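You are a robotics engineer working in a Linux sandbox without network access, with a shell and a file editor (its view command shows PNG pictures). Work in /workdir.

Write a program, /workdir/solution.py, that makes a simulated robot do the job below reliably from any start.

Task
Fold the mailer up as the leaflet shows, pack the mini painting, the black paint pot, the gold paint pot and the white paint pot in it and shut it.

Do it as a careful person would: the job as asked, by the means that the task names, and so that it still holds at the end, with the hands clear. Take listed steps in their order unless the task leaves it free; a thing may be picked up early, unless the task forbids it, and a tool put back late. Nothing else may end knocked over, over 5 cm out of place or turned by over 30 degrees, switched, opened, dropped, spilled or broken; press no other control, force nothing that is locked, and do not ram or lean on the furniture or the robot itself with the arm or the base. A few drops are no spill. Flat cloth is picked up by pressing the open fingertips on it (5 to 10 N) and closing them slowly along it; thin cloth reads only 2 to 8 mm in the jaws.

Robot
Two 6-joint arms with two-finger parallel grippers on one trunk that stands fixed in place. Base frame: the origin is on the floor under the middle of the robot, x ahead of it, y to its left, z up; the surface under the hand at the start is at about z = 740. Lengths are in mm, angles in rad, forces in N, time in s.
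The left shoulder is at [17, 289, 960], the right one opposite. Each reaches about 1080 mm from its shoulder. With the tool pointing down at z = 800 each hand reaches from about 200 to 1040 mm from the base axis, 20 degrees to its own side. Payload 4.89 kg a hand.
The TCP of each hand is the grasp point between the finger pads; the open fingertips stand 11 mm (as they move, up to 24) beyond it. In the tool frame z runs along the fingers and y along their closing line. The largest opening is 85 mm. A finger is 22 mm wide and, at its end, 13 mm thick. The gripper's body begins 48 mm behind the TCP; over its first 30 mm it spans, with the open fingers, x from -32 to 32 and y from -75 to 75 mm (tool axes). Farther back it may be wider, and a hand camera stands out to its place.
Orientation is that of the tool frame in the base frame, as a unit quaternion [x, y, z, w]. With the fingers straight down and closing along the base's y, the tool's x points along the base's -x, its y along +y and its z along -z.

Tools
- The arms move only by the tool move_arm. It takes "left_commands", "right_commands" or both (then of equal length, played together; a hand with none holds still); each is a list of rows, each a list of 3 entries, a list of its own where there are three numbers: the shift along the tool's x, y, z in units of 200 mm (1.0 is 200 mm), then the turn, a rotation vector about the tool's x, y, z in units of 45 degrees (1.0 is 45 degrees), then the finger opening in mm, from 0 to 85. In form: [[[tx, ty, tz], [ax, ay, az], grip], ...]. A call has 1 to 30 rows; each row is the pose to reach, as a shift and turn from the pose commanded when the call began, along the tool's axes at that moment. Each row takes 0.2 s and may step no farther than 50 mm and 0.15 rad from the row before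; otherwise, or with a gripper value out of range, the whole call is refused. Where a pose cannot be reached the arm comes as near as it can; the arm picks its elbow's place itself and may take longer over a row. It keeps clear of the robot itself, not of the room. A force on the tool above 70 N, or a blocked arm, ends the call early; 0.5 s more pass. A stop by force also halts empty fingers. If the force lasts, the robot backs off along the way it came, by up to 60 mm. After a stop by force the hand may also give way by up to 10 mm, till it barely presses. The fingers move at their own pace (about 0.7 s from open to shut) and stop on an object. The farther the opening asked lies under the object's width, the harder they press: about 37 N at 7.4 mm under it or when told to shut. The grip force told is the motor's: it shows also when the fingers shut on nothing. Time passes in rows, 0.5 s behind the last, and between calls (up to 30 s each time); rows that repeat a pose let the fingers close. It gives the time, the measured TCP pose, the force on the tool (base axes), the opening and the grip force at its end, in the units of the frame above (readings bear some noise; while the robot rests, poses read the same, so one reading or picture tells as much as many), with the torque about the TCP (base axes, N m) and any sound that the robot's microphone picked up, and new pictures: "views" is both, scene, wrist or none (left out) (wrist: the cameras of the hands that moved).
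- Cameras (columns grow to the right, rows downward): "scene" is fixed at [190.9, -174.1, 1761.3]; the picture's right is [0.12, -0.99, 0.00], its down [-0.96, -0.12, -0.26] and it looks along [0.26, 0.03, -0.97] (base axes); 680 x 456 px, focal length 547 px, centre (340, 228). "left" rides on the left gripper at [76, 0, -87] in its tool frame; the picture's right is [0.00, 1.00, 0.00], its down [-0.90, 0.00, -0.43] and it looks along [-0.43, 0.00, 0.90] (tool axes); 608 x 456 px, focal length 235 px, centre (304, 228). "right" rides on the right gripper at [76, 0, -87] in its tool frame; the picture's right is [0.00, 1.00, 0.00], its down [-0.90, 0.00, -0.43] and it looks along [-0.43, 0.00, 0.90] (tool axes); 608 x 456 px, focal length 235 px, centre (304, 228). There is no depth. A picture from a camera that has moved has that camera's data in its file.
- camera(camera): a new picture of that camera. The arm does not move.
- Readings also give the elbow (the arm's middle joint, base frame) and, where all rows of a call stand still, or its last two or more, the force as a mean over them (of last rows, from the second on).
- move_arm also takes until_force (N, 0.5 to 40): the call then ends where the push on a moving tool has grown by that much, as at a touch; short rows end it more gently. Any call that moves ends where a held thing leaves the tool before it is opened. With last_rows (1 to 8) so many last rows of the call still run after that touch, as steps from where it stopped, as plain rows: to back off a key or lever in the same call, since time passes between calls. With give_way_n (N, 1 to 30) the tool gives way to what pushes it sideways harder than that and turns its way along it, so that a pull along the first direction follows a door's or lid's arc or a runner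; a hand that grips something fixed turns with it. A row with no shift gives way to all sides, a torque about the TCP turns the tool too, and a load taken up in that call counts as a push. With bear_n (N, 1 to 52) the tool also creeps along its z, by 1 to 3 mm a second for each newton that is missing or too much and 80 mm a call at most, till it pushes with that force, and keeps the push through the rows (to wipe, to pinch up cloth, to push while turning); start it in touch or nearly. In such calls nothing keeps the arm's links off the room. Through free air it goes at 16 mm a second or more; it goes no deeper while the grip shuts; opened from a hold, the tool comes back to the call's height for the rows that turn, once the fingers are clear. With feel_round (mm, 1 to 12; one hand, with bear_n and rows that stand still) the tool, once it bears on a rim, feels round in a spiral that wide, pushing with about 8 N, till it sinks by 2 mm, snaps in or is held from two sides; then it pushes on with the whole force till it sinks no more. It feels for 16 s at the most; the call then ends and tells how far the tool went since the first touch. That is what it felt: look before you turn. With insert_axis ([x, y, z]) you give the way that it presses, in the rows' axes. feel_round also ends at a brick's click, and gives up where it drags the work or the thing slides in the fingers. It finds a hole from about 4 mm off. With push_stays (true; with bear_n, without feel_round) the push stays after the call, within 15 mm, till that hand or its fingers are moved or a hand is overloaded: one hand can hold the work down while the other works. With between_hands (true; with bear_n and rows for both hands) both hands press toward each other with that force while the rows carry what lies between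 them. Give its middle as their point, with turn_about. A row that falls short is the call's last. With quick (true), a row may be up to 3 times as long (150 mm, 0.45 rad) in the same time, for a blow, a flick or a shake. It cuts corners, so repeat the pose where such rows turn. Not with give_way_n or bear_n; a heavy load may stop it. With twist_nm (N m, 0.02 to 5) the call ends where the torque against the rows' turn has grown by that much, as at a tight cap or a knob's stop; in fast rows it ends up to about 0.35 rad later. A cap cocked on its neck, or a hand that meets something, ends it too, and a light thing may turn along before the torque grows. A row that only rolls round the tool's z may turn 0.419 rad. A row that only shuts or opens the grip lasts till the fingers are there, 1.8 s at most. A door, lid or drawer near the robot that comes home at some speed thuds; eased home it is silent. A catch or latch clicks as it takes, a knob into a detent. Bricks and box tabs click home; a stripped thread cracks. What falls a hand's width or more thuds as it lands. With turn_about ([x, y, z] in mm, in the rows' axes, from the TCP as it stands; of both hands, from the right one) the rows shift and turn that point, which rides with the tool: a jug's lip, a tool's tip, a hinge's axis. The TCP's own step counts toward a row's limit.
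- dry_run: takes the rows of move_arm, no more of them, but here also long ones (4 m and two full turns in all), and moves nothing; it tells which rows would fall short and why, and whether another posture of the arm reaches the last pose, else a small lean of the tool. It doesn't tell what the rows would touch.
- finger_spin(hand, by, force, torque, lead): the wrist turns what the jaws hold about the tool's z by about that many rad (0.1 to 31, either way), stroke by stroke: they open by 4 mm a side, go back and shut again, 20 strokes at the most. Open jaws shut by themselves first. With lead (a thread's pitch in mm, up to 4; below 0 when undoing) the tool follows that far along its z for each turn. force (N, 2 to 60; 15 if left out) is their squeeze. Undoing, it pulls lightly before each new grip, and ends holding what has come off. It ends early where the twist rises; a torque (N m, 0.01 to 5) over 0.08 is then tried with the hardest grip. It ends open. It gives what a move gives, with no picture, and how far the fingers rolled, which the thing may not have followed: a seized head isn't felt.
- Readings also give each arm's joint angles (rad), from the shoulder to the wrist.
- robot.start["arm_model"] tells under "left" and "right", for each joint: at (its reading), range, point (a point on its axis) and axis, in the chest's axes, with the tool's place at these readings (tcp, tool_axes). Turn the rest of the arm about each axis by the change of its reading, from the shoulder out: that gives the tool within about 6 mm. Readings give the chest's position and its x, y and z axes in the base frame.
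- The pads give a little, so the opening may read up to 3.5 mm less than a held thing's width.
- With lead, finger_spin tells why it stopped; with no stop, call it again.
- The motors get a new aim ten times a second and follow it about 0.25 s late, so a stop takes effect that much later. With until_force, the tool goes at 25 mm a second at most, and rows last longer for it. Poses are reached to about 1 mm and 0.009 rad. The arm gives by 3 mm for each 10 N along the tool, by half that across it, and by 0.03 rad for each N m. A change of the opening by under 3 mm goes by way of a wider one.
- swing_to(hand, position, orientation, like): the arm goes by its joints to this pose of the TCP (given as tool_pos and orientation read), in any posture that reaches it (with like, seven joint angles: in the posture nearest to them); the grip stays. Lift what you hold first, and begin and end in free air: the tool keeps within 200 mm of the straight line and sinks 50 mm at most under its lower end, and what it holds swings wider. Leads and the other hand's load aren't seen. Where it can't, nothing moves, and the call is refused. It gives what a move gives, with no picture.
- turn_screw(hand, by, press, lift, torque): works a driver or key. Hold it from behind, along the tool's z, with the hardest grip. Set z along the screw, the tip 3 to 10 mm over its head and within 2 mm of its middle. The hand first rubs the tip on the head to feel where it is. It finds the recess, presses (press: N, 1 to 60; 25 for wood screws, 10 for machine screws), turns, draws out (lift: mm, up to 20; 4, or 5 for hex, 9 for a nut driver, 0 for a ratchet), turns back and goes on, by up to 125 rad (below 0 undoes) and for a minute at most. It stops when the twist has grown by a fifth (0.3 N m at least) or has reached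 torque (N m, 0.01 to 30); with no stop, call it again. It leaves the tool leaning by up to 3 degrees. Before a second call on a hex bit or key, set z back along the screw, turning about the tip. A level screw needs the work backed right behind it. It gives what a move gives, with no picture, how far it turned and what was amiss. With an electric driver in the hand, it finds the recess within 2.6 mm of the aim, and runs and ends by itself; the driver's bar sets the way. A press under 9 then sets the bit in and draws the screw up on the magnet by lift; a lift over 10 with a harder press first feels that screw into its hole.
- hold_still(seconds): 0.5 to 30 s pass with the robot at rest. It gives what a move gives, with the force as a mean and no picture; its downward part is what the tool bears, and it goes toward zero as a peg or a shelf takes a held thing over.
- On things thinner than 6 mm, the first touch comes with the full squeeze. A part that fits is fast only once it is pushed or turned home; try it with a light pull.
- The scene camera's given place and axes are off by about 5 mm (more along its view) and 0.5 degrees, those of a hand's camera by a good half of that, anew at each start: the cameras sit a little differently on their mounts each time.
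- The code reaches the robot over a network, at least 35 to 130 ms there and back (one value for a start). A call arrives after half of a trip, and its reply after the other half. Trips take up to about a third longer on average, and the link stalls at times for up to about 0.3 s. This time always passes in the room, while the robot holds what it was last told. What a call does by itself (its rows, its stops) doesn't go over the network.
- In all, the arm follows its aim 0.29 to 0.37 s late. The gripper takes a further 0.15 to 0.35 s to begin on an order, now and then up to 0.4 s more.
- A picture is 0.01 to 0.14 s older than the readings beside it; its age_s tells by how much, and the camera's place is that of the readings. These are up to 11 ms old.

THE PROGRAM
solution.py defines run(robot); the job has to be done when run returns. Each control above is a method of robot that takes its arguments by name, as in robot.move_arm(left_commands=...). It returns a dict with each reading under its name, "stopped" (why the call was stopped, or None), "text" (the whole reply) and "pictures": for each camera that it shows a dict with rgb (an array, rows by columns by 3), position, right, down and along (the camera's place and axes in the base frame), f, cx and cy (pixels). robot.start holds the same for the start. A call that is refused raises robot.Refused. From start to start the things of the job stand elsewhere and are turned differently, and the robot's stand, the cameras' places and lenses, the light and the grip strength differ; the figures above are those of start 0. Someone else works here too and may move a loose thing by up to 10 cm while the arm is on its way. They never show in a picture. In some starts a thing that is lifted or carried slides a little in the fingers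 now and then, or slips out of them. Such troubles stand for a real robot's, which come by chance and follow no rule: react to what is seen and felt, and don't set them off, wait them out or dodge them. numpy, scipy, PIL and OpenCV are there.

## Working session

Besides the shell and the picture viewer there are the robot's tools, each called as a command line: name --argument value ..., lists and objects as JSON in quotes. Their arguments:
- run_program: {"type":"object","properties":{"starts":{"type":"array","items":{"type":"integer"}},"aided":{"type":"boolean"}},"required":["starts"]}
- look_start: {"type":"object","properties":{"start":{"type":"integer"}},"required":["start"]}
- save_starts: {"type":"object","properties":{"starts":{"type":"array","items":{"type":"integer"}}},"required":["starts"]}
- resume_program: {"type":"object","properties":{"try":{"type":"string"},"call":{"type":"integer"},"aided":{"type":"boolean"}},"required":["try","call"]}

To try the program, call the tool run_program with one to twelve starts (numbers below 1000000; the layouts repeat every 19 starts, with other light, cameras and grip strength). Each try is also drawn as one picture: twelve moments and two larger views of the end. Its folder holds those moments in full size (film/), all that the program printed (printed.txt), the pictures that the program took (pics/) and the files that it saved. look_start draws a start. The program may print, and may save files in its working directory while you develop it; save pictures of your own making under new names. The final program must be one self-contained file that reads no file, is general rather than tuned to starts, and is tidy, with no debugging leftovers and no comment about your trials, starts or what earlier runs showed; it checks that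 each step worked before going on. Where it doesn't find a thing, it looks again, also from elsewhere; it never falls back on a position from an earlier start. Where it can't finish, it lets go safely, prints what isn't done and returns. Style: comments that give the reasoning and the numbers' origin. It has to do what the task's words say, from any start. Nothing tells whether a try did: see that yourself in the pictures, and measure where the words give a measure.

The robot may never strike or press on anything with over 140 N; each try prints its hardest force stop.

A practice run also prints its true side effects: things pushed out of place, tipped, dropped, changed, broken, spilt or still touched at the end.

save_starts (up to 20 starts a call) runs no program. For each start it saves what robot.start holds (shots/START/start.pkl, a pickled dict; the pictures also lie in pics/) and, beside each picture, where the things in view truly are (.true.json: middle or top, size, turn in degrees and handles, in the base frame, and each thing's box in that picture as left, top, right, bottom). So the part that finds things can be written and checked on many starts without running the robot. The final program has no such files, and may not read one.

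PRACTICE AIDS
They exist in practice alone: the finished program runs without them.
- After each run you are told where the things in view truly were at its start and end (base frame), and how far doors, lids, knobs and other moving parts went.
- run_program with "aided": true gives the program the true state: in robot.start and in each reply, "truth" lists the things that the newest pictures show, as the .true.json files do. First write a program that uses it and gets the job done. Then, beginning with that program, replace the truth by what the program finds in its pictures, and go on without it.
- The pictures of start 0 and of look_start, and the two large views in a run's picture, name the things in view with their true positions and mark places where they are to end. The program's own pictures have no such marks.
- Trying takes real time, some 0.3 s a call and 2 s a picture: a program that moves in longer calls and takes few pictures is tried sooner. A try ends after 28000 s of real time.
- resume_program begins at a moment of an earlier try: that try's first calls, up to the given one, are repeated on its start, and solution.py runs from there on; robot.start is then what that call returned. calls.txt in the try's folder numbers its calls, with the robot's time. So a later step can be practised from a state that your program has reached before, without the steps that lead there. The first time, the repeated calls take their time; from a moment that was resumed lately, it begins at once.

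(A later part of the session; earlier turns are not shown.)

```bash
cd /workdir && cat src/b_vision.py
```

```text
# ----------------------------------------------------------------------------------------------------------------------
# Seeing. The mailer's sizes are measured on pictures of the flat sheet, the card's thickness in the fingers.

TABLE = 740.0
CARD = 2.8
MID = CARD / 2
# The creases of the flat sheet, from the middle of the floor.
WALL_Y, LID_Y, FLAP_Y = 51.4, 106.5, 206.0
WING_X, EAR_X, SIDE_X, TOP_X, INNER_X = 79.5, 87.2, 90.6, 145.8, 152.6
# A folded crease is round, so its rim shows half way from the crease's line to the card's outside.
RIM = MID / 2


def cut_out():
    """The flat mailer's panels: name -> (parent, a point of the crease, the crease's axis, outline)."""
    def whole(half):
        return half + [(-x, y) for x, y in half[::-1]]
    notch = [(10.5 * sin(a), 10.5 * cos(a) - 106.3) for a in (15, 45, 70, 90)]
    corner = [(53 + 22 * cos(a), 233.3 + 22 * sin(a)) for a in (0, 30, 60, 90)]
    panels = {"floor": (None, None, None, whole([(SIDE_X, -WALL_Y), (SIDE_X, WALL_Y)])),
              "front": ("floor", (0, -WALL_Y), (-1, 0), whole(notch + [(EAR_X, -106.3), (EAR_X, -WALL_Y)])),
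              "back": ("floor", (0, WALL_Y), (1, 0), whole([(EAR_X, WALL_Y), (EAR_X, LID_Y)])),
              "lid": ("back", (0, LID_Y), (1, 0), whole([(WING_X, LID_Y), (WING_X, FLAP_Y)])),
              "flap": ("lid", (0, FLAP_Y), (1, 0), whole([(75, FLAP_Y)] + corner))}
    ear = [(EAR_X, 54.7), (132, 54.7), (135, 58), (135, 88.8), (110, 103), (EAR_X, 104.5)]
    halves = {"front ear": ("front", EAR_X, [(x, -y) for x, y in ear[::-1]]),
              "back ear": ("back", EAR_X, ear),
              "outer": ("floor", SIDE_X, [(SIDE_X, -52.7), (TOP_X, -52.7), (TOP_X, 52.7), (SIDE_X, 52.7)]),
              "top": ("outer", TOP_X, [(TOP_X, -49), (INNER_X, -49), (INNER_X, 49), (TOP_X, 49)]),
              "inner": ("top", INNER_X, [(INNER_X, -49), (205.5, -45.7), (205.5, -9), (208.5, -8), (208.5, 8),
                                         (205.5, 9), (205.5, 45.7), (INNER_X, 49)]),
              "wing": ("lid", WING_X, [(WING_X, 110), (90, 112), (100, 118.5), (110, 129), (118, 140),
                                       (125.5, 152), (125.5, 184), (WING_X, 200)])}
    for side in (1, -1):
        for name, (parent, crease, outline) in halves.items():
            panels[name, side] = (parent if parent in panels else (parent, side), (side * crease, 0), (0, -side),
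                                  [(side * x, y) for x, y in outline[::side]])
    return panels


class Model:
    """The mailer as hinged panels, with points every 5 mm along the panels' edges."""
    # The chart is a map of the flat sheet, 1 mm to a cell, that tells which panel lies where.
    CORNER = np.array([-215.0, -115.0])

    def __init__(self):
        self.panels = cut_out()
        self.names = list(self.panels)
        self.parent = np.array([self.names.index(panel[0] or "floor") for panel in self.panels.values()])
        self.chart = np.full((380, 430), -1, np.int32)
        rows = []
        for index, (*_, outline) in enumerate(self.panels.values()):
            outline = np.array(outline, float)
            cv2.fillPoly(self.chart, [np.rint(outline - self.CORNER).astype(np.int32)], index)
            for first, second in zip(outline, np.roll(outline, -1, 0)):
                length = np.linalg.norm(second - first)
                count = max(1, round(length / 5))
                rows += [[index, *(first + (second - first) * (k + 0.5) / count), *((second - first) / length)]
                         for k in range(count)]
        rows = np.array(rows)
        owner, outward = rows[:, 0].astype(int), rows[:, [4, 3]] * [1, -1]
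        beyond = self.panel_at(rows[:, 1:3] + 2 * outward)
        hinged = (beyond >= 0) & ((self.parent[beyond] == owner) | (self.parent[owner] == beyond))
        # A crease shows only as the rim of a face that looks up: the side walls' tops and the shut lid.
        rim = hinged & np.isin(owner, [self.names.index(name) for name in ("lid", ("top", 1), ("top", -1))])
        keep = ~hinged | rim
        self.owner, self.rim = owner[keep], rim[keep]
        self.flat = np.c_[rows[:, 1:3] + RIM * outward * rim[:, None], np.zeros(len(rows))][keep]
        self.outward = np.c_[outward, np.zeros(len(rows))][keep]

    def panel_at(self, points):
        column, row = np.rint(np.nan_to_num(points - self.CORNER).clip(0, [429, 379])).astype(int).T
        return self.chart[row, column]

    def of(self, *names):
        """Which of the edge points belong to these panels."""
        return np.isin(self.owner, [self.names.index(name) for name in names])

    def family(self, name):
        """Which of the edge points move with this crease."""
        members = {self.names.index(name)}
        for index, parent in enumerate(self.parent):
            if index and parent in members:
                members.add(index)
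        return np.isin(self.owner, list(members))

    def shape(self, state):
        """Each panel's turn and shift from the flat chart to the base frame. State: x, y, yaw and the creases."""
        turns, shifts = [turn(UP, state[2])], [np.array([state[0], state[1], TABLE + MID])]
        for angle, parent, (_, point, axis, _) in zip(state[3:], self.parent[1:], list(self.panels.values())[1:]):
            fold, point = turn([*axis, 0], angle), np.array([*point, 0.0])
            turns.append(turns[parent] @ fold)
            shifts.append(shifts[parent] + turns[parent] @ (point - fold @ point))
        return np.array(turns), np.array(shifts)

    def points(self, shape, faces):
        """The edge points on the inner (1) or outer (-1) face."""
        turns, shifts = shape
        return np.einsum("nij,nj->ni", turns[self.owner], self.flat + np.outer(faces, UP) * MID) + shifts[self.owner]

    def seen_from(self, state, eye):
        """For each edge point: its face to the eye, place and normal, if it shows, and if its panel stands up."""
        turns, shifts = shape = self.shape(state)
        own = turns[self.owner]
        faces = np.sign(np.einsum("ni,ni->n", own[:, :, 2], eye - shifts[self.owner]))
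        points = self.points(shape, faces)
        outward = np.einsum("nij,nj->ni", own, self.outward)
        normal = np.cross(points - eye, np.cross(own[:, :, 2], outward))
        normal *= (np.sign(np.einsum("ni,ni->n", normal, outward)) / np.linalg.norm(normal, axis=1))[:, None]
        shows = ~self.rim | (own[:, 2, 2] < -0.9)
        # What lies tight against other card shows no edge: the ears and inner wall of a rolled side, a tucked flap.
        for side in (1, -1):
            if state[3 + CREASES.index(("inner", side))] > 60:
                shows &= ~self.of(("inner", side), ("front ear", side), ("back ear", side))
        if state[3 + CREASES.index("lid")] > 70:
            shows &= ~self.of("flap")
        for index, (panel_turn, shift) in enumerate(zip(turns, shifts)):
            start, end = (eye - shift) @ panel_turn, (points - shift) @ panel_turn
            crosses = (start[2] * end[:, 2] < 0) & (self.owner != index)
            share = start[2] / np.where(crosses, start[2] - end[:, 2], 1.0)
            shows &= ~(crosses & (self.panel_at((start + share[:, None] * (end - start))[:, :2]) == index))
        return faces, points, normal, shows, np.abs(own[:, 2, 2]) < 0.8


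MODEL = Model()
CREASES = MODEL.names[1:]


class View:
    """A picture with its camera's place. `mount` corrects that place: a shift (mm) and a turn (degrees)."""

    def __init__(self, camera, picture, mount, hands):
        self.camera, self.picture, self.rgb = camera, picture, np.asarray(picture["rgb"], np.float32)
        self.remount(mount)
        grey = cv2.GaussianBlur(self.rgb.mean(axis=2), (0, 0), 0.7)
        # Steps are taken in the logarithm, which light and exposure do not change.
        self.level = np.log(grey + 10)
        self.white = np.percentile(grey, 85)
        # The grippers and arms are black, a third as bright as the table at most; lit fingers are masked by their pose.
        dark = cv2.erode((grey < 0.36 * self.white).astype(np.uint8), np.ones((5, 5)))
        for hand, side in product(hands, (1, -1)):
            corners = product((-PAD_HALF_WIDTH, PAD_HALF_WIDTH), side * (hand.grip / 2 + np.array([0, 8])), (-45, 0))
            finger = hand.tip + np.array(list(corners)) @ hand.axes.T
            if np.all((finger - self.eye) @ self.axes[2] > 20):
                cv2.fillConvexPoly(dark, cv2.convexHull(self.pixels(finger).astype(np.int32)), 1)
        self.free = 1 - cv2.dilate(dark, np.ones((13, 13))).astype(np.float32)
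        # Red over blue, less the camera's colour cast, which the grey table gives.
        warmth = np.log((self.rgb[..., 0] + 10) / (self.rgb[..., 2] + 10))
        self.warmth = warmth - np.percentile(warmth[grey > 0.5 * self.white], 20)

    def remount(self, mount):
        axes = np.array([self.picture[key] for key in ("right", "down", "along")], float)
        self.eye = np.array(self.picture["position"], float) + mount[:3] @ axes
        self.axes = Rotation.from_rotvec(np.radians(mount[3:])).as_matrix() @ axes

    def pixels(self, points):
        ray = (points - self.eye) @ self.axes.T
        centre = np.array([self.picture["cx"], self.picture["cy"]]) - 0.5
        return centre + self.picture["f"] * ray[..., :2] / np.maximum(ray[..., 2:], 1e-3)

    @staticmethod
    def sample(image, pixels):
        pixels = np.clip(pixels, -99, 9999).astype(np.float32)
        return cv2.remap(image, pixels[..., 0], pixels[..., 1], cv2.INTER_LINEAR)

    def usable(self, pixels):
        """Which pixels are in the picture and not on a gripper, which is black."""
        inside = np.all((pixels > 5) & (pixels < np.array(self.level.shape[::-1]) - 6), axis=-1)
        return inside & (self.sample(self.free, pixels[None])[0] > 0.5)

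    def steps(self, pixels, normals, reach, shaded):
        """Where along each normal (px) the picture turns darker, and how clearly (0 to 1).

        The white card is brighter than what lies behind it, except for a `shaded` panel, where the other way counts
        a little too. A step of 1.2 % is the pictures' grain; one of 4 % is clear.
        """
        offsets = np.arange(-reach - 1, reach + 1.01, 0.5)
        middle, along = pixels[:, None] + offsets[:, None] * normals[:, None], normals[:, None, ::-1] * [1, -1]
        profile = np.mean([self.sample(self.level, middle + k * along) for k in (-1.2, 0, 1.2)], axis=0)
        drop, offsets = profile[:, :-2] - profile[:, 2:], offsets[1:-1]
        drop = np.where(shaded[:, None], np.maximum(drop, -0.6 * drop), drop)
        before, peak, after = drop[:, :-2], drop[:, 1:-1], drop[:, 2:]
        clarity = np.clip((peak - 0.012) / 0.03, 0, 1) * (peak >= before) * (peak > after)
        merit = (clarity + clarity * np.minimum(peak, 0.15) * 5) * np.exp(-0.5 * (offsets[1:-1] / reach) ** 2)
        best = np.arange(len(pixels)), merit.argmax(axis=1)
        bend = np.maximum(2 * peak[best] - before[best] - after[best], 1e-6)
        return offsets[1:-1][best[1]] + np.clip(0.25 * (after[best] - before[best]) / bend, -0.3, 0.3), clarity[best]

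    def edges(self, state, reach):
        """The model's edge points that show, with their faces, normals, pixels, and the steps found near them."""
        faces, points, normals, shows, standing = MODEL.seen_from(state, self.eye)
        pixels = self.pixels(points)
        normals = (normals @ self.axes.T)[:, :2]
        normals /= np.linalg.norm(normals, axis=1, keepdims=True) + 1e-9
        offsets, clarity = self.steps(pixels, normals, reach, standing)
        return shows & self.usable(pixels), faces, normals, pixels, offsets, clarity

    def plan(self, image, middle, half, height, step):
        """The picture as seen from above on the level plane at `height`: rows along x, columns along y."""
        axis = np.arange(-half, half + step / 2, step)
        grid = np.stack(np.meshgrid(middle[0] + axis, middle[1] + axis, [height], indexing="ij"), -1)[:, :, 0]
        return self.sample(image, self.pixels(grid))


def agreement(views, state, which=True, reach=1.5):
    """How many of the model's edge points show, and how many of them lie on a step in the pictures."""
    shown = found = 0.0
    for view in views:
        shows, *_, clarity = view.edges(state, reach)
        shown, found = shown + np.sum(shows & which), found + clarity[shows & which].sum()
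    return shown, found


def refine(views, state, slack, reaches=(7, 5, 3, 2, 2), mounts=None):
    """Draws the model onto the steps (Gauss-Newton). `slack` is how far each figure may stray from its first value.

    With `mounts`, the cameras' corrections are fitted too, and changed in place.
    """
    cameras, size = list(mounts or ()), len(state)
    first = np.r_[state, np.zeros(6 * len(cameras))]
    # A hand camera sits about 3 mm and 0.3 degrees off its given place.
    slack = np.r_[slack, np.tile([3, 3, 3, 0.3, 0.3, 0.3], len(cameras))]
    values = np.concatenate([state] + [mounts[camera] for camera in cameras])

    def apply(values):
        for k, camera in enumerate(cameras):
            mounts[camera] = values[size + 6 * k:size + 6 * k + 6]
        for view in views if cameras else ():
            view.remount(mounts[view.camera])
        return MODEL.shape(values[:size])
    for reach in reaches:
        apply(values)
        found = [view.edges(values[:size], reach) for view in views]
        errors = np.concatenate([offsets[shows] for shows, *_, offsets, _ in found])
        weights = np.concatenate([clarity[shows] for shows, *_, clarity in found]) / (1 + (3 * errors / reach) ** 2)
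        slopes = []
        for change in np.eye(len(values)) * 0.05:
            shape = apply(values + change)
            slopes.append(np.concatenate([
                np.sum((view.pixels(MODEL.points(shape, faces)) - pixels) * normals, axis=1)[shows] / 0.05
                for view, (shows, faces, normals, pixels, *_) in zip(views, found)]))
        slopes = np.array(slopes)
        values = values + np.linalg.solve(slopes * weights @ slopes.T + np.diag(slack ** -2.0),
                                          slopes @ (weights * errors) + (first - values) / slack ** 2)
    apply(values)
    return values[:size]


def bent(state, crease, angle):
    state = state.copy()
    state[3 + CREASES.index(crease)] = angle
    return state


def scan(views, state, crease):
    """The state with the crease at the angle that the pictures support best."""
    expected, moving = state[3 + CREASES.index(crease)], MODEL.family(crease)

    def merit(angle):
        # Each edge point counts for or against; a bonus of two points settles a tie in favour of what is expected.
        total = 2 * np.exp(-((angle - expected) / 12) ** 2)
        for view in views:
            shows, _, _, pixels, _, clarity = view.edges(bent(state, crease, angle), 1.5)
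            # A step that another edge of the mailer explains is no evidence.
            apart = cdist(pixels[shows & moving], pixels[shows & ~moving]).min(axis=1, initial=99) > 3.5
            total += np.sum((clarity[shows & moving] - 0.45) * apart)
        return total
    return bent(state, crease, max(range(-16, 116, 2), key=merit))


def fit(views, state, unsure=()):
    """The state drawn onto the pictures, with the `unsure` creases at any angle, and the share of it borne out."""
    def slack():
        # A crease that has been bent springs back by a few degrees more or less; one that has not lies flat.
        return np.r_[5, 5, 2, np.where(np.abs(state[3:]) > 5, 3.0, 1.0)]
    if "lid" in unsure:
        # The lid hides the tray as it comes down, so its own edges say too little: each angle is fitted as a whole.
        return max((fit(views, bent(state, "lid", angle)) for angle in range(90, -1, -10)), key=itemgetter(1))
    state = refine(views, state, slack())
    for crease in unsure:
        state = scan(views, state, crease)
    if unsure:
        state = refine(views, state, slack(), (4, 3, 2))
    shown, found = agreement(views, state, reach=2)
    return state, found / max(shown, 60)


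def search(views, state, far, spin, count=4):
    """The likeliest places of the mailer within `far` mm and `spin` degrees.

    Each view is laid on the table's plane, with a map of its steps for every 30 degrees of their direction, and each
    edge point of the model votes with the map of its own direction. `refine` bridges the grid of 5 mm and 3 degrees.
    """
    step, half = 2.0, far + 330.0
    shifts = np.arange(-far, far + 1, 5.0)
    yaws = state[2] + np.arange(-spin, spin + 1, 3.0)
    merit = np.zeros((len(yaws), len(shifts), len(shifts)), np.float32)
    for view in views:
        level = cv2.GaussianBlur(view.plan(view.level, state, half, TABLE, step), (0, 0), 0.7)
        known = cv2.erode(view.plan(view.free, state, half, TABLE, step), np.ones((5, 5))) > 0.9
        along_x, along_y = np.gradient(level)
        maps = []
        for way in range(0, 360, 30):
            drop, across = -along_x * cos(way) - along_y * sin(way), along_x * sin(way) - along_y * cos(way)
            clarity = np.clip((drop - 1.5 * np.abs(across) - 0.01) / 0.02, 0, 1) * known
            maps.append(np.where(known, cv2.blur(cv2.dilate(clarity, np.ones((4, 4))), (3, 3)) - 0.35, 0))
        for k, yaw in enumerate(yaws):
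            _, points, normals, shows, _ = MODEL.seen_from(np.r_[state[:2], yaw, state[3:]], view.eye)
            chosen = np.flatnonzero(shows & (points[:, 2] < TABLE + 65))[::2]
            for point, normal in zip(points[chosen], normals[chosen]):
                scale = (view.eye[2] - TABLE) / (view.eye[2] - point[2])
                spots = (view.eye + scale * (point - view.eye))[:2, None] - state[:2, None] + scale * shifts
                rows, columns = np.rint((spots + half) / step).astype(int).clip(0, len(level) - 1)
                merit[k] += maps[round(np.degrees(np.arctan2(normal[1], normal[0])) / 30) % 12][rows][:, columns]
    places = []
    for _ in range(count):
        k, row, column = np.unravel_index(merit.argmax(), merit.shape)
        places.append(np.r_[state[0] + shifts[row], state[1] + shifts[column], yaws[k], state[3:]])
        merit[max(k - 2, 0):k + 3, max(row - 2, 0):row + 3, max(column - 2, 0):column + 3] = -np.inf
    return places


def table_edge(views, mailer):
    """The x of the table's front edge: the longest line along y, off the mailer, that the views put in one place."""
    step, half, merit = 2.0, 400, 0.0
    middle = mailer.origin[0] - half - 20, 50
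    axis = np.arange(-half, half + step / 2, step)
    ground = np.stack(np.meshgrid(middle[0] + axis, middle[1] + axis, [TABLE], indexing="ij"), -1).reshape(-1, 3)
    bare = (MODEL.panel_at(mailer.local(ground)[:, :2]) < 0).reshape(len(axis), -1)
    for view in views:
        colour = np.log(view.plan(cv2.GaussianBlur(view.rgb, (0, 0), 0.7), middle, half, TABLE, step) + 10)
        along_x, along_y = (np.abs(slope).max(axis=2) for slope in np.gradient(cv2.blur(colour, (7, 1)), axis=(0, 1)))
        known = cv2.erode(view.plan(view.free, middle, half, TABLE, step) * bare, np.ones((9, 9))) > 0.9
        line = np.clip((along_x - 2 * along_y - 0.008) / 0.02, 0, 1) * known
        merit += np.sqrt(cv2.dilate(line.astype(np.float32), np.ones((7, 1))).mean(axis=1))
    return middle[0] + axis[np.argmax(cv2.blur(merit, (1, 5)))]


class Good:
    """A thing to pack, known by its top face.

    `tone` weighs red, green and blue so that the face stands out from what is round it. `shares` are the least parts
    of the face that are dark, warm, golden or pale; lettering and sheen take up the rest.
    """

    def __init__(self, name, size, height, tone, shares):
        self.name, self.size, self.height, self.tone, self.shares = name, size, height, np.float32(tone), shares
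        self.width, self.round = size[1], size[0] == size[1]
        self.frame = self.berth = None

    def outline(self, yaw):
        """Points round the top face and their outward normals."""
        if self.round:
            normals = np.array([heading(a) for a in range(0, 360, 12)])
            return normals[:, :2] * self.width / 2, normals[:, :2]
        normals = np.repeat([heading(a) for a in range(0, 360, 90)], 7, axis=0)
        along = np.tile(np.linspace(-0.85, 0.85, 7), 4)[:, None]
        points = (normals + normals[:, [1, 0, 2]] * along) * [*self.size, 0] / 2
        return (points @ turn(UP, yaw).T)[:, :2], (normals @ turn(UP, yaw).T)[:, :2]

    def match(self, view, frame, far, yaws, step, straddle):
        """The best place of the top face within `far` mm of `frame`, and the share of its outline that shows."""
        # 48 is the painting's half diagonal and the `straddle`, the distance to each side at which a step is taken.
        inner, outer = round(far / step), round(48 / step)
        top, count = frame.origin[2] + self.height, 2 * inner + 1

        def plan(image):
            return view.plan(np.float32(image), frame.origin, (inner + outer) * step, top, step)

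        def shifted(image, by):
            row, column = np.rint(np.divide(by, step)).astype(int) + outer
            return image[row:row + count, column:column + count]
        tone = np.where(plan(np.ones_like(view.level)) > 0.99, plan(np.log(view.rgb + 10) @ self.tone), np.nan)
        grey, warmth = plan(view.rgb.mean(axis=2)) / view.white, plan(view.warmth)
        window = (round(0.7 * self.width / step),) * 2
        fits = np.ones((count, count), bool)
        kinds = {"dark": grey < 0.7, "pale": (grey > 0.65) & (warmth < 0.15),
                 "warm": warmth > 0.2, "golden": warmth > 0.5}
        for kind, share in self.shares.items():
            fits &= shifted(cv2.blur(np.float32(kinds[kind]), window), (0, 0)) >= share
        best = 0.0, frame
        for yaw in yaws:
            steps = [shifted(tone, point - straddle * normal) - shifted(tone, point + straddle * normal)
                     for point, normal in zip(*self.outline(yaw))]
            merit = np.nan_to_num(np.tanh(np.array(steps) / 0.12)).clip(0).mean(axis=0) * fits
            row, column = np.unravel_index(merit.argmax(), merit.shape)
            if merit[row, column] > best[0]:
                best = merit[row, column], Frame(frame.origin + step * np.array([row - inner, column - inner, 0]), yaw)
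        return best

    def find(self, views, frame, far):
        """Its frame (the middle of its foot) and the view that shows it best, or None."""
        yaws = [0] if self.round else range(0, 180, 6)
        rough = [(*self.match(view, frame, far, yaws, 2.0, 2.0), view) for view in views]
        merit, frame, view = max(rough, key=itemgetter(0))
        # A corner of the tray or of the board can stand for three quarters of an outline. Where the place is all but
        # known there is no such chance, and less will do.
        if merit < (0.78 if far > 20 else 0.6):
            return None
        return self.match(view, frame, 4, [0] if self.round else frame.yaw + np.arange(-5, 6), 0.5, 1.0)[1], view

    def on_board(self, view, frame):
        """Whether the ground round it is the brown board rather than the grey table."""
        ring = frame.origin + np.array([heading(a) for a in range(0, 360, 10)]) * (np.hypot(*self.size) / 2 + 4)
        pixels = view.pixels(ring)
        usable = view.usable(pixels)
        return np.sum(usable & (view.sample(view.warmth, pixels[None])[0] > 0.17)) >= 0.3 * usable.sum()


def make_goods():
    """The goods in the order of packing: the painting needs the empty tray for the fingers at its ends."""
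    return [Good("mini painting", (50, 70), 17, (0.4, 0.3, 0.3), {"warm": 0.06, "pale": 0.15}),
            Good("black paint pot", (40, 40), 23, (-0.3, -0.3, -0.3), {"dark": 0.6}),
            Good("gold paint pot", (40, 40), 23, (1, 0, -1), {"golden": 0.6}),
            Good("white paint pot", (40, 40), 23, (0, 0, 1), {"pale": 0.7})]


class Fallen:
    """A good that has tumbled onto its narrow side, a pot onto its barrel or the painting onto an edge.

    It is known by its silhouette. Its frame's x runs through its thickness, and its `width` lies along y.
    """

    def __init__(self, good, width, height):
        self.thickness, self.width, self.height, self.frame = good.height, width, height, None
        turns, radius = (range(0, 360, 20), 0.5) if good.round else (range(45, 360, 90), 0.5 ** 0.5)
        self.corners = np.array([[end * good.height, width * radius * cos(a), height * (0.5 + radius * sin(a))]
                                 for a, end in product(turns, (0.5, -0.5))])

    def shares(self, view, frame, shifts, straddle):
        """For each small shift from `frame`, the share of the silhouette at which the colour steps to plain ground."""
        hull = cv2.convexHull(np.float32(view.pixels(frame.world(self.corners))))[:, 0]
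        hull = np.r_[hull, hull[:1]]
        lengths = np.r_[0, np.linalg.norm(np.diff(hull, axis=0), axis=1).cumsum()]
        rim = np.transpose([np.interp(np.linspace(0, lengths[-1], 33), lengths, column) for column in hull.T])
        normals = np.diff(rim, axis=0)[:, ::-1] * [1, -1] / (lengths[-1] / 32)
        middle = frame.origin + self.height / 2 * UP
        points = (rim[1:] + rim[:-1]) / 2 + (view.pixels(middle + shifts) - view.pixels(middle))[:, None]
        colours = [np.log(view.sample(view.rgb, points + k * straddle * normals) + 10) for k in (-1, 1, 3)]
        step, unrest = np.abs(np.diff(colours, axis=0)).max(axis=-1)
        return np.tanh((step - unrest) / 0.12).clip(0).mean(axis=1)

    def find(self, views, places):
        """Takes the frame, within 12 mm of one of the places, that all views bear out best. Tells how well."""
        def best(frames, reach, straddle):
            shifts = np.array([[x, y, 0] for x, y in product(np.linspace(-reach, reach, 7), repeat=2)])
            shares = np.array([np.mean([self.shares(view, frame, shifts, straddle) for view in views], axis=0)
                               for frame in frames])
            k, shift = np.unravel_index(shares.argmax(), shares.shape)
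            self.frame = Frame(frames[k].origin + shifts[shift], frames[k].yaw)
            return shares.max()
        best([Frame(place, yaw) for place, yaw in product(places, range(0, 180, 12))], 10.5, 3.0)
        return best([Frame(self.frame.origin, self.frame.yaw + spin) for spin in range(-10, 11, 2)], 3.0, 2.0)
```

```bash
cd /workdir && cat src/d_fold.py src/f_shut.py
```

```text
# ----------------------------------------------------------------------------------------------------------------------
# Folding the tray. Folded card springs back: a crease keeps about 0.6 of its bend, and a little more the longer it is
# held. So a wall that is to stand alone is bent to 150 degrees, and an ear to 170, and held for some seconds.

def holder(x, y, toward, lean, grip=0.0):
    """The pose, leaning over its camera, whose fingertips' lowest edge just touches the card at x, y."""
    return tips_at([x, y, CARD], aim(toward, lean), grip, spot=(PAD_HALF_WIDTH, 0.0))


class Crease:
    """Poses of the shut fingers outside a crease at `hinge`, whose panel points to the heading `out`."""

    def __init__(self, hinge, out):
        self.hinge, self.out = np.array([*hinge, 0.0]), out

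    def __call__(self, u, z, lean=0.0):
        """Their inner tip edge is u from the crease and z above the table."""
        point = self.hinge + u * heading(self.out) + z * UP
        return tips_at(point, aim(self.out, lean), spot=(-PAD_HALF_WIDTH, 0.0))

    def behind(self, angle, r, lean=0.0):
        """That edge is on the panel's outside, r from the crease, with the panel at `angle`."""
        return self(r * cos(angle) + MID * sin(angle), MID + r * sin(angle) - MID * cos(angle), lean)

    def rising(self, length, lean=0.0):
        """The poses that push a panel upright by its free edge, which rides 11 above their tips."""
        return [self((length - 4) * cos(a) + MID * sin(a), max(3.0, length * sin(a) - 11),
                     lean * np.clip((a - 20) / 45, 0, 1)) for a in range(14, 87, 6)]


class Folding(Handling):
    def lift_edge(self, hand, at, length, push=17.0):
        """Lifts a panel that lies flat: no finger gets under it, but pressed against its cut edge one carries it up.

        The push has to be firm for friction to beat the crease, and under half the holding hand's pressure, or the
        sheet slides. The arm gives by about 1 mm for 2 N. Bent to 43 degrees, the panel stays up by 20.
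        """
        r = u = length - push / 2.0
        self.go(hand, at(length + 8, -MID), step=8, rest=1)
        for _ in range(4):
            self.go(hand, at(u, -MID), step=5, rest=2)
            force = self.force(hand) @ heading(at.out)
            if abs(force - push) < push / 5:
                break
            u = np.clip(u - np.clip((push - force) / 2.2, -4, 4), r - 7, r + 7)
        shift = u - r
        arc = [at(shift + r * cos(a), (r + 2) * sin(a)) for a in (3, 6, 10, 14, 19, 24, 30, 36, 43)]
        self.go(hand, *arc, step=length / 7)
        self.go(hand, at(shift + length * 0.98, length * 0.35), at(shift + length + 3, max(3.0, length * 0.25 - 11)),
                step=15)

    def raise_front(self):
        """The front wall comes first, where the mailer lies: it is the handle by which the mailer is moved."""
        touch, at = holder(-30, 26, np.clip(90 - self.box.yaw, 90, 180), 33), Crease((28, -WALL_Y), -90)
        self.arrive(100, left=touch.raised(15), right=at(WALL_H + 8, 15))
        self.press("left", touch, 40, (0, -7))
        if self.folds["front"] < 12:
            self.lift_edge("right", at, WALL_H)
        # A far wall is reached with the hand leaning back.
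        lean = next((a for a in (0, 8, 16) if overreach("right", self.box.place(at.behind(151, 42, a)))[0] < 0), 24)
        bend = [at.behind(a, 42, lean) for a in np.linspace(90, 151, 8)]
        self.go("right", *at.rising(WALL_H, lean), *bend, step=9, rest=3)
        self.arms.wait(8)
        back = [at.behind(a, 42, lean) for a in (135, 118, 100)]
        self.go("right", *back, at(22, 45, lean), at(25, 90, lean), step=20)
        self.go("left", touch.raised(20), touch.shifted(20 * UP - 110 * touch.axes[:, 2]))
        self.folds["front"] = 83

    def raise_flap(self):
        """Bends the flap half way, as a handle: the back wall has no free edge but that beyond the lid and the flap."""
        touch, at = holder(0, 135, -90, 33, 85), Crease((0, FLAP_Y), 90)
        self.arrive(100, right=touch.raised(15), left=at(FLAP_LEN + 8, 15))
        self.press("right", touch, 38, (0, 7))
        if self.folds["flap"] < 12:
            self.lift_edge("left", at, FLAP_LEN)
        self.go("left", *at.rising(FLAP_LEN), at.behind(90, 35), at.behind(100, 35), step=9, rest=2)
        self.go("left", at(56, 35), step=25)
        self.go("right", touch.raised(20), touch.shifted(20 * UP - 90 * touch.axes[:, 2]))
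        self.folds["flap"] = 48

    def raise_back(self):
        """Lifts the lid by the flap, gets under it, and slides down to the back wall so that only its crease is bent.

        The holding hand is on a side panel, out of the way of the lid as it swings over the floor.
        """
        touch, at, reach = holder(-143, -15, 190, 24), Crease((-55, WALL_Y), 90), FLAP_Y - WALL_Y
        self.arrive(100, right=touch.raised(15), left=at(reach + 50, 18, 15))
        self.press("right", touch, 30)

        def on_flap(a):
            return at((reach + 2) * cos(a) - 17 * sin(a), MID + (reach + 2) * sin(a) + 17 * cos(a), 15)

        def behind(a):
            return at.behind(a, np.interp(a, [75, 115], [135, 44]), np.interp(a, [100, 140], [33, 10]))
        if self.folds["back"] < 15:
            self.go("left", on_flap(0), step=10, rest=2)
            self.go("left", *[on_flap(a) for a in range(5, 61, 5)], step=15, rest=2)
            self.go("left", *[on_flap(a) for a in (50, 40, 30)], at(reach + 15, 85, 25), at(reach + 10, 25, 33),
                    step=30)
        under = [at(reach * cos(a) - 10, MID + reach * sin(a) - 17, 33) for a in range(15, 61, 9)]
        self.go("left", *under, behind(67), behind(75), step=25, rest=2)
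        self.go("left", *[behind(a) for a in np.linspace(81, 155, 11)], step=18, rest=3)
        self.arms.wait(8)
        self.go("left", *[at.behind(a, 44, lean) for a, lean in ((135, 15), (120, 22), (105, 28))],
                at(25, 45, 33), at(100, 80, 20), step=25)
        self.go("right", touch.shifted([-10, 0, 30]), touch.shifted([-20, -100, 100]))
        # Laid over onto the side panels, the back ears get bent backward a little.
        self.folds.update({"back": 87, "lid": 3, ("back ear", 1): -8, ("back ear", -1): -8})

    def tuck_ear(self, side, end):
        """Sweeps an ear (`end`: 1 back, -1 front) round its upright crease with the side of the shut fingers.

        The hand leans away from the lid and its wing, and from the hand that holds the front wall.
        """
        hand = HAND_OF[side]

        def at(angle, off=0.0):
            along, out = heading(mirror(side, -end * angle)), heading(mirror(side, end * (90 - angle)))
            if end > 0:
                axes = aim(mirror(side, -np.clip(angle, 0, 90)), np.interp(angle, [40, 120], [35, 22]))
                radius, height = np.interp(angle, [40, 80], [41, 35]), 13
            else:
                cant, lean = np.interp(angle, [95, 155], [29, 5]), np.interp(angle, [95, 155], [3, 9])
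                axes, radius, height = turn([0, side, 0], cant) @ aim(-90, lean), 35, 25
            half = PAD_HALF_WIDTH * abs(axes[:, 0] @ out) + PAD_THICKNESS * abs(axes[:, 1] @ out)
            return tips_at([side * EAR_X, end * WALL_Y, height] + radius * along + (MID + half + off) * out, axes)
        self.bring(90, **{hand: at(-25, 8).shifted([side * 40, 0, 0])})
        self.go(hand, at(-25, 8), *[at(a) for a in range(-20, 171, 10)], step=15, rest=3)
        self.arms.wait(5)
        self.go(hand, *[at(a) for a in (150, 135, 120, 105, 90)], at(85, 12), step=20)

    def tuck_ears(self, side):
        self.steady(-side)
        for end, ear in ((1, ("back ear", side)), (-1, ("front ear", side))):
            if self.folds[ear] < 80:
                self.tuck_ear(side, end)
                self.folds[ear] = 98

    def square_back(self, side):
        """Pushes the lid, by its wing, a little past upright: a back wall that leans out would hold its ear high."""
        hand = HAND_OF[side]

        def at(x, y):
            return tips_at([side * x, y, 110], aim(mirror(side, 0), 8))
        self.bring(110, **{hand: at(190, 110)})
        self.go(hand, at(108, 110))
        self.go(hand, at(108, WALL_Y + PAD_THICKNESS - 2), step=12, rest=2)
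        self.go(hand, at(108, 85), at(190, 85))
        self.folds["back"] = 88

    def lift_side(self, side):
        """The holding hand tips the mailer until the side panel's edge is 38 up; the other gets under and raises it."""
        hand, other = HAND_OF[side], HAND_OF[-side]
        self.steady(-side)
        if self.folds["inner", -side] > 60:
            pivot = SIDE_X + MID
        else:
            pivot = SIDE_X + SIDE_LEN
            self.square_back(side)
        at, hold = Crease((side * SIDE_X, -20), mirror(side, 0)), self.pose_of(other)
        tilt = np.degrees(np.arcsin(38 / (pivot + SIDE_X + SIDE_LEN)))
        self.bring(90, **{hand: at(SIDE_LEN + 15, 15, 33)})
        self.go(other, hold.swung(np.array([-side * pivot, 0, 0]), [0, -side, 0], tilt), step=8, rest=1)
        self.go(hand, at(SIDE_LEN - 14, 15, 33), step=15, rest=1)
        under = [at(SIDE_LEN * cos(a) - 10, MID + SIDE_LEN * sin(a) - 17, 33) for a in range(19, 61, 7)]
        self.move({other: [hold], hand: under[:1]}, step=6)
        upright = [at.behind(a, 100, lean) for a, lean in ((66, 33), (78, 22), (90, 10))]
        self.go(hand, *under[1:], *upright, step=15, rest=3)
        self.go(hand, at.behind(70, 100, 20), at(SIDE_LEN, 85, 20))
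        self.folds.update({("outer", side): 42, ("top", side): 1, ("inner", side): 1})

    def roll_in(self, side):
        """The inner finger pushes the side panel upright, over the ears and down; then both fingers pinch the wall."""
        hand = HAND_OF[side]
        self.steady(-side)
        if self.folds["inner", -side] < 60:
            # The inner wall fits between the front and back walls only when they are upright.
            self.go(HAND_OF[-side], self.on_front(-side, 89))

        def pusher(x, z, y=-14.0, gap=43.0):
            """The pose with the inner finger's back at x and its tip at z."""
            return tips_at([side * x, y, z], aim(-90, 12), gap, spot=(0, side * (PAD_THICKNESS + gap / 2)))
        up = [pusher(SIDE_X + SIDE_LEN * cos(a) + MID, SIDE_LEN * sin(a) - 14) for a in range(34, 91, 8)]
        over = [pusher(EAR_X + 44 * cos(a) + 3 * sin(a), 57 + 44 * sin(a) - 2 * cos(a)) for a in range(100, 181, 10)]
        self.bring(140, **{hand: pusher(SIDE_X + SIDE_LEN + 5, 50)})
        self.go(hand, *up, step=18)
        self.go(hand, *over, step=12)
        self.go(hand, pusher(43, 38, -8), pusher(43, 19, -3), step=8, rest=1)
        # The outer finger stays on the outer wall while the inner one closes in.
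        for gap, z in ((32, 16), (21, 16), (14, 14), (9, 12)):
            self.go(hand, pusher(SIDE_X + MID + 1 - gap - PAD_THICKNESS, z, -3, gap), rest=1)
        self.go(hand, self.on_side(side), rest=2)
        self.holds.add(hand)
        if not 7 < self.arms.gap(hand) < 12:
            self.folds.update({(name, side): 54 for name in ("outer", "top", "inner")})
            raise Trouble("the inner wall did not come down beside the outer one")
        self.folds.update({"front": 89, "back": 85})
        self.folds.update({(name, side): 90 for name in ("front ear", "back ear", "outer", "top", "inner")})

    def seat_tabs(self):
        """Presses on both side walls, until each tab has been heard to click into its slot; else pinches them anew."""
        on = {HAND_OF[side]: tips_at([side * 86, -5, TOP], aim(-90, 8), spot=(PAD_HALF_WIDTH, 0.0)) for side in (1, -1)}
        for again in range(TRIES):
            for side in (1, -1) if again else ():
                self.steady(side)
            for hand in sorted(self.holds, reverse=True):
                self.let_go(hand)
            self.arrive(100, **{hand: pose.raised(12) for hand, pose in on.items()})
            # 8 mm of the arm's give is about 16 N.
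            self.move({hand: [pose.raised(-8)] for hand, pose in on.items()}, step=6, rest=5)
            self.move({hand: [pose.raised(30)] for hand, pose in on.items()})
            if self.arms.clicks >= 2:
                return
        print("The tabs were not heard to click.")

    def fold_tray(self):
        """The least angles lie about 10 degrees under those to which the creases spring back."""
        self.repeat("the front wall does not stand", self.raise_front, {"front": 72})
        self.repeat("the mailer does not slide", partial(self.carry, self.flat_place, keep_hold=False))
        self.repeat("the tuck flap does not bend", self.raise_flap, {"flap": 32})
        self.repeat("the back wall does not stand", self.raise_back, {"back": 78})
        self.repeat("the mailer does not slide", partial(self.carry, self.work_place, keep_hold=True))
        for side in (1, -1):
            self.repeat("the ears do not stay in", partial(self.tuck_ears, side),
                        {("back ear", side): 80, ("front ear", side): 80})
        for side in (-1, 1):
            self.repeat("a side wall does not rise", partial(self.lift_side, side), {("outer", side): 28})
            self.repeat("an inner wall does not go down", partial(self.roll_in, side))
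        self.repeat("the tabs do not lock", self.seat_tabs, {("outer", 1): 82, ("outer", -1): 82})


# ----------------------------------------------------------------------------------------------------------------------
# Shutting. The lid's angle counts from upright (0) to shut (90).

LID_LEN = FLAP_Y - LID_Y
# The lid's crease rolls as it is folded, so the lid lies this much deeper than a sharp hinge would put it.
SINK = 3.5
HINGE_Z = MID + LID_Y - WALL_Y
# Beyond this angle the flap is behind the front wall and holds the lid down.
TUCKED = 76


def on_lid(angle, s, lean, gap):
    """The rear finger's edge on the lid's outside, s from the flap's crease."""
    def way(deg):
        return np.array([0.0, -sin(deg), cos(deg)])
    point = [-10.0, WALL_Y, HINGE_Z] + (LID_LEN - s) * way(angle) + (MID - SINK) * way(angle - 90)
    return tips_at(point, aim(180, lean, -90), gap, spot=(0.0, gap / 2))


def astride(angle, flap, s, gap=56.0):
    """The front finger's edge on the flap, s from its crease, and the rear finger's on the lid."""
    along, under = s * cos(flap) + MID * sin(flap), s * sin(flap) - MID * cos(flap) + MID - SINK
    slant = np.degrees(np.arcsin(under / gap))
    return on_lid(angle, gap * cos(slant) - along, angle + slant - 90, gap)


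class Shutting(Packing):
    def fold_wing(self, side):
        """One finger draws the wing round to the lid's inside, and the other backs the lid for a pinch to 160."""
        hand, other = HAND_OF[side], HAND_OF[-side]

        def at(x, y, gap=46.0):
            """The front finger's inner edge at x, y from the wing's crease, at the height where the wing is widest."""
            point = [side * (WING_X + x), WALL_Y + y, 112]
            return tips_at(point, aim(mirror(side, 0), 50), gap, spot=(0.0, side * gap / 2))
        # The other hand holds the front wall, above the goods, and comes in from the side, under the flap.
        grasp = tips_at([side * 10, -WALL_Y, 34], aim(mirror(-side, 0), 15), 26, gap=CARD)
        above = grasp.shifted(-40 * grasp.axes[:, 2])
        way_in = [above.shifted([-side * 190, -45, 20]), above.shifted([0, -25, 5]), above]
        self.arrive(110, **{other: way_in[0], hand: at(110, -40)})
        self.go(other, *way_in[1:], rest=1)
        self.go(other, grasp, step=20, rest=1)
        self.arms.grip(other, 0)
        if abs(self.arms.gap(other) - CARD) > 1.8:
            raise Trouble("the front wall is not in the fingers")
        self.go(hand, at(110, 40), at(36, 40), rest=1)
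        self.go(hand, at(36, 18), at(38, 5), at(38, -8), at(34, -20), at(22, -27), at(10, -29), step=10)
        self.go(hand, at(-3, -33), at(-13, -31), step=8, rest=1)
        self.go(hand, at(-22, -24, 34), at(-28, -17, 22), at(-30, -13, 18), step=6, rest=3)
        self.arms.wait(5)
        self.go(hand, at(-15, -31), at(0, -36), at(110, -40), step=25)
        self.arms.grip(other, 24)
        self.go(other, *way_in[::-1], step=30)
        self.folds.update({("wing", side): 92, "back": 90, "lid": -1, "flap": 42})

    def tuck_flap(self):
        """The left hand, astride the flap's crease, brings the lid down with the flap bent in behind the front wall.

        At 52 degrees the flap's edge is just above the wall, and bent to 118 it is well inside. From there the front
        finger slides up to the crease as the flap goes in. The right hand holds the tray down by its side wall.
        """
        touch = tips_at([SIDE_X + MID, -12, TOP + MID], aim(0, 25), 50, spot=(-3.0, 0.0))
        self.arrive(130, right=touch.shifted([60, 0, 20]))
        self.go("right", touch.raised(15), rest=1)
        self.press("right", touch, 25, (-4, 0))
        first, *sweep = [on_lid(a, 17, -20 - a / 10, 85) for a in np.linspace(min(44, self.folds["lid"] - 7), 52, 10)]
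        self.bring(205, left=first.shifted([0, 6, 0]))
        self.go("left", *sweep, step=12, rest=1)
        self.go("left", on_lid(52, 18, -24, 56), step=6, rest=2)
        for flap in (40, 55, 70, 85, 100, 110, 118):
            self.go("left", astride(52, flap, 38), step=6, rest=1)
        for angle, flap, s in ((58, 116, 36), (64, 113, 32), (70, 109, 26), (76, 104, 17), (82, 100, 8)):
            self.go("left", astride(angle, flap, s), step=5, rest=1)
        self.go("left", on_lid(84, 57, -3, 68), on_lid(85, 57, -8, 85), step=6, rest=2)
        self.go("left", on_lid(91, 57, -10, 85), step=4, rest=4)
        self.go("left", self.pose_of("left").raised(12), step=4)
        self.go("left", self.pose_of("left").raised(80), step=20)
        self.go("right", touch.raised(40))
        # The flap shows only if the lid has sprung up again, and then it has sprung back too.
        self.folds.update({"lid": 90, "back": 90, "flap": 60})

    def press_home(self):
        """Presses lightly on the lid near its front edge, and feels that it lies level with the walls."""
        touch = tips_at([0, -26, TOP], aim(180))
        self.arrive(100, left=touch.raised(22))
        self.go("left", touch.raised(-6), step=3, until_force=10)
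        self.arms.wait(3)
        height = self.pose_of("left").tip[2]
        self.go("left", self.pose_of("left").raised(12), step=4)
        if height > TOP + 5:
            raise Trouble("something is in the lid's way")

    def shut(self):
        if self.folds["lid"] < TUCKED:
            self.tuck_flap()
            self.look(["lid"])
        if self.folds["lid"] < TUCKED:
            raise Trouble("the flap did not go in")
        self.press_home()

    def close(self):
        for side in (1, -1):
            self.repeat("a wing does not stay in", partial(self.fold_wing, side), {("wing", side): 80})
        self.repeat("the lid does not stay shut", self.shut, {"lid": 86})


def run(robot):
    job = Shutting(robot)
    stages = [("find the mailer", job.survey), ("measure it", job.calibrate), ("fold its tray", job.fold_tray),
              ("pack the goods", job.pack_all), ("shut it", job.close)]
    for index, (_, stage) in enumerate(stages):
        try:
            stage()
        except (Trouble, robot.Refused) as trouble:
            job.withdraw()
            print(f"Not done: {', '.join(name for name, _ in stages[index:])} ({trouble}).")
            return
    if job.unseen:
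        print(f"The mailer is folded and shut. Not confirmed to be in it: {', '.join(sorted(job.unseen))}.")
    else:
        print("The mailer is folded, packed and shut.")
```

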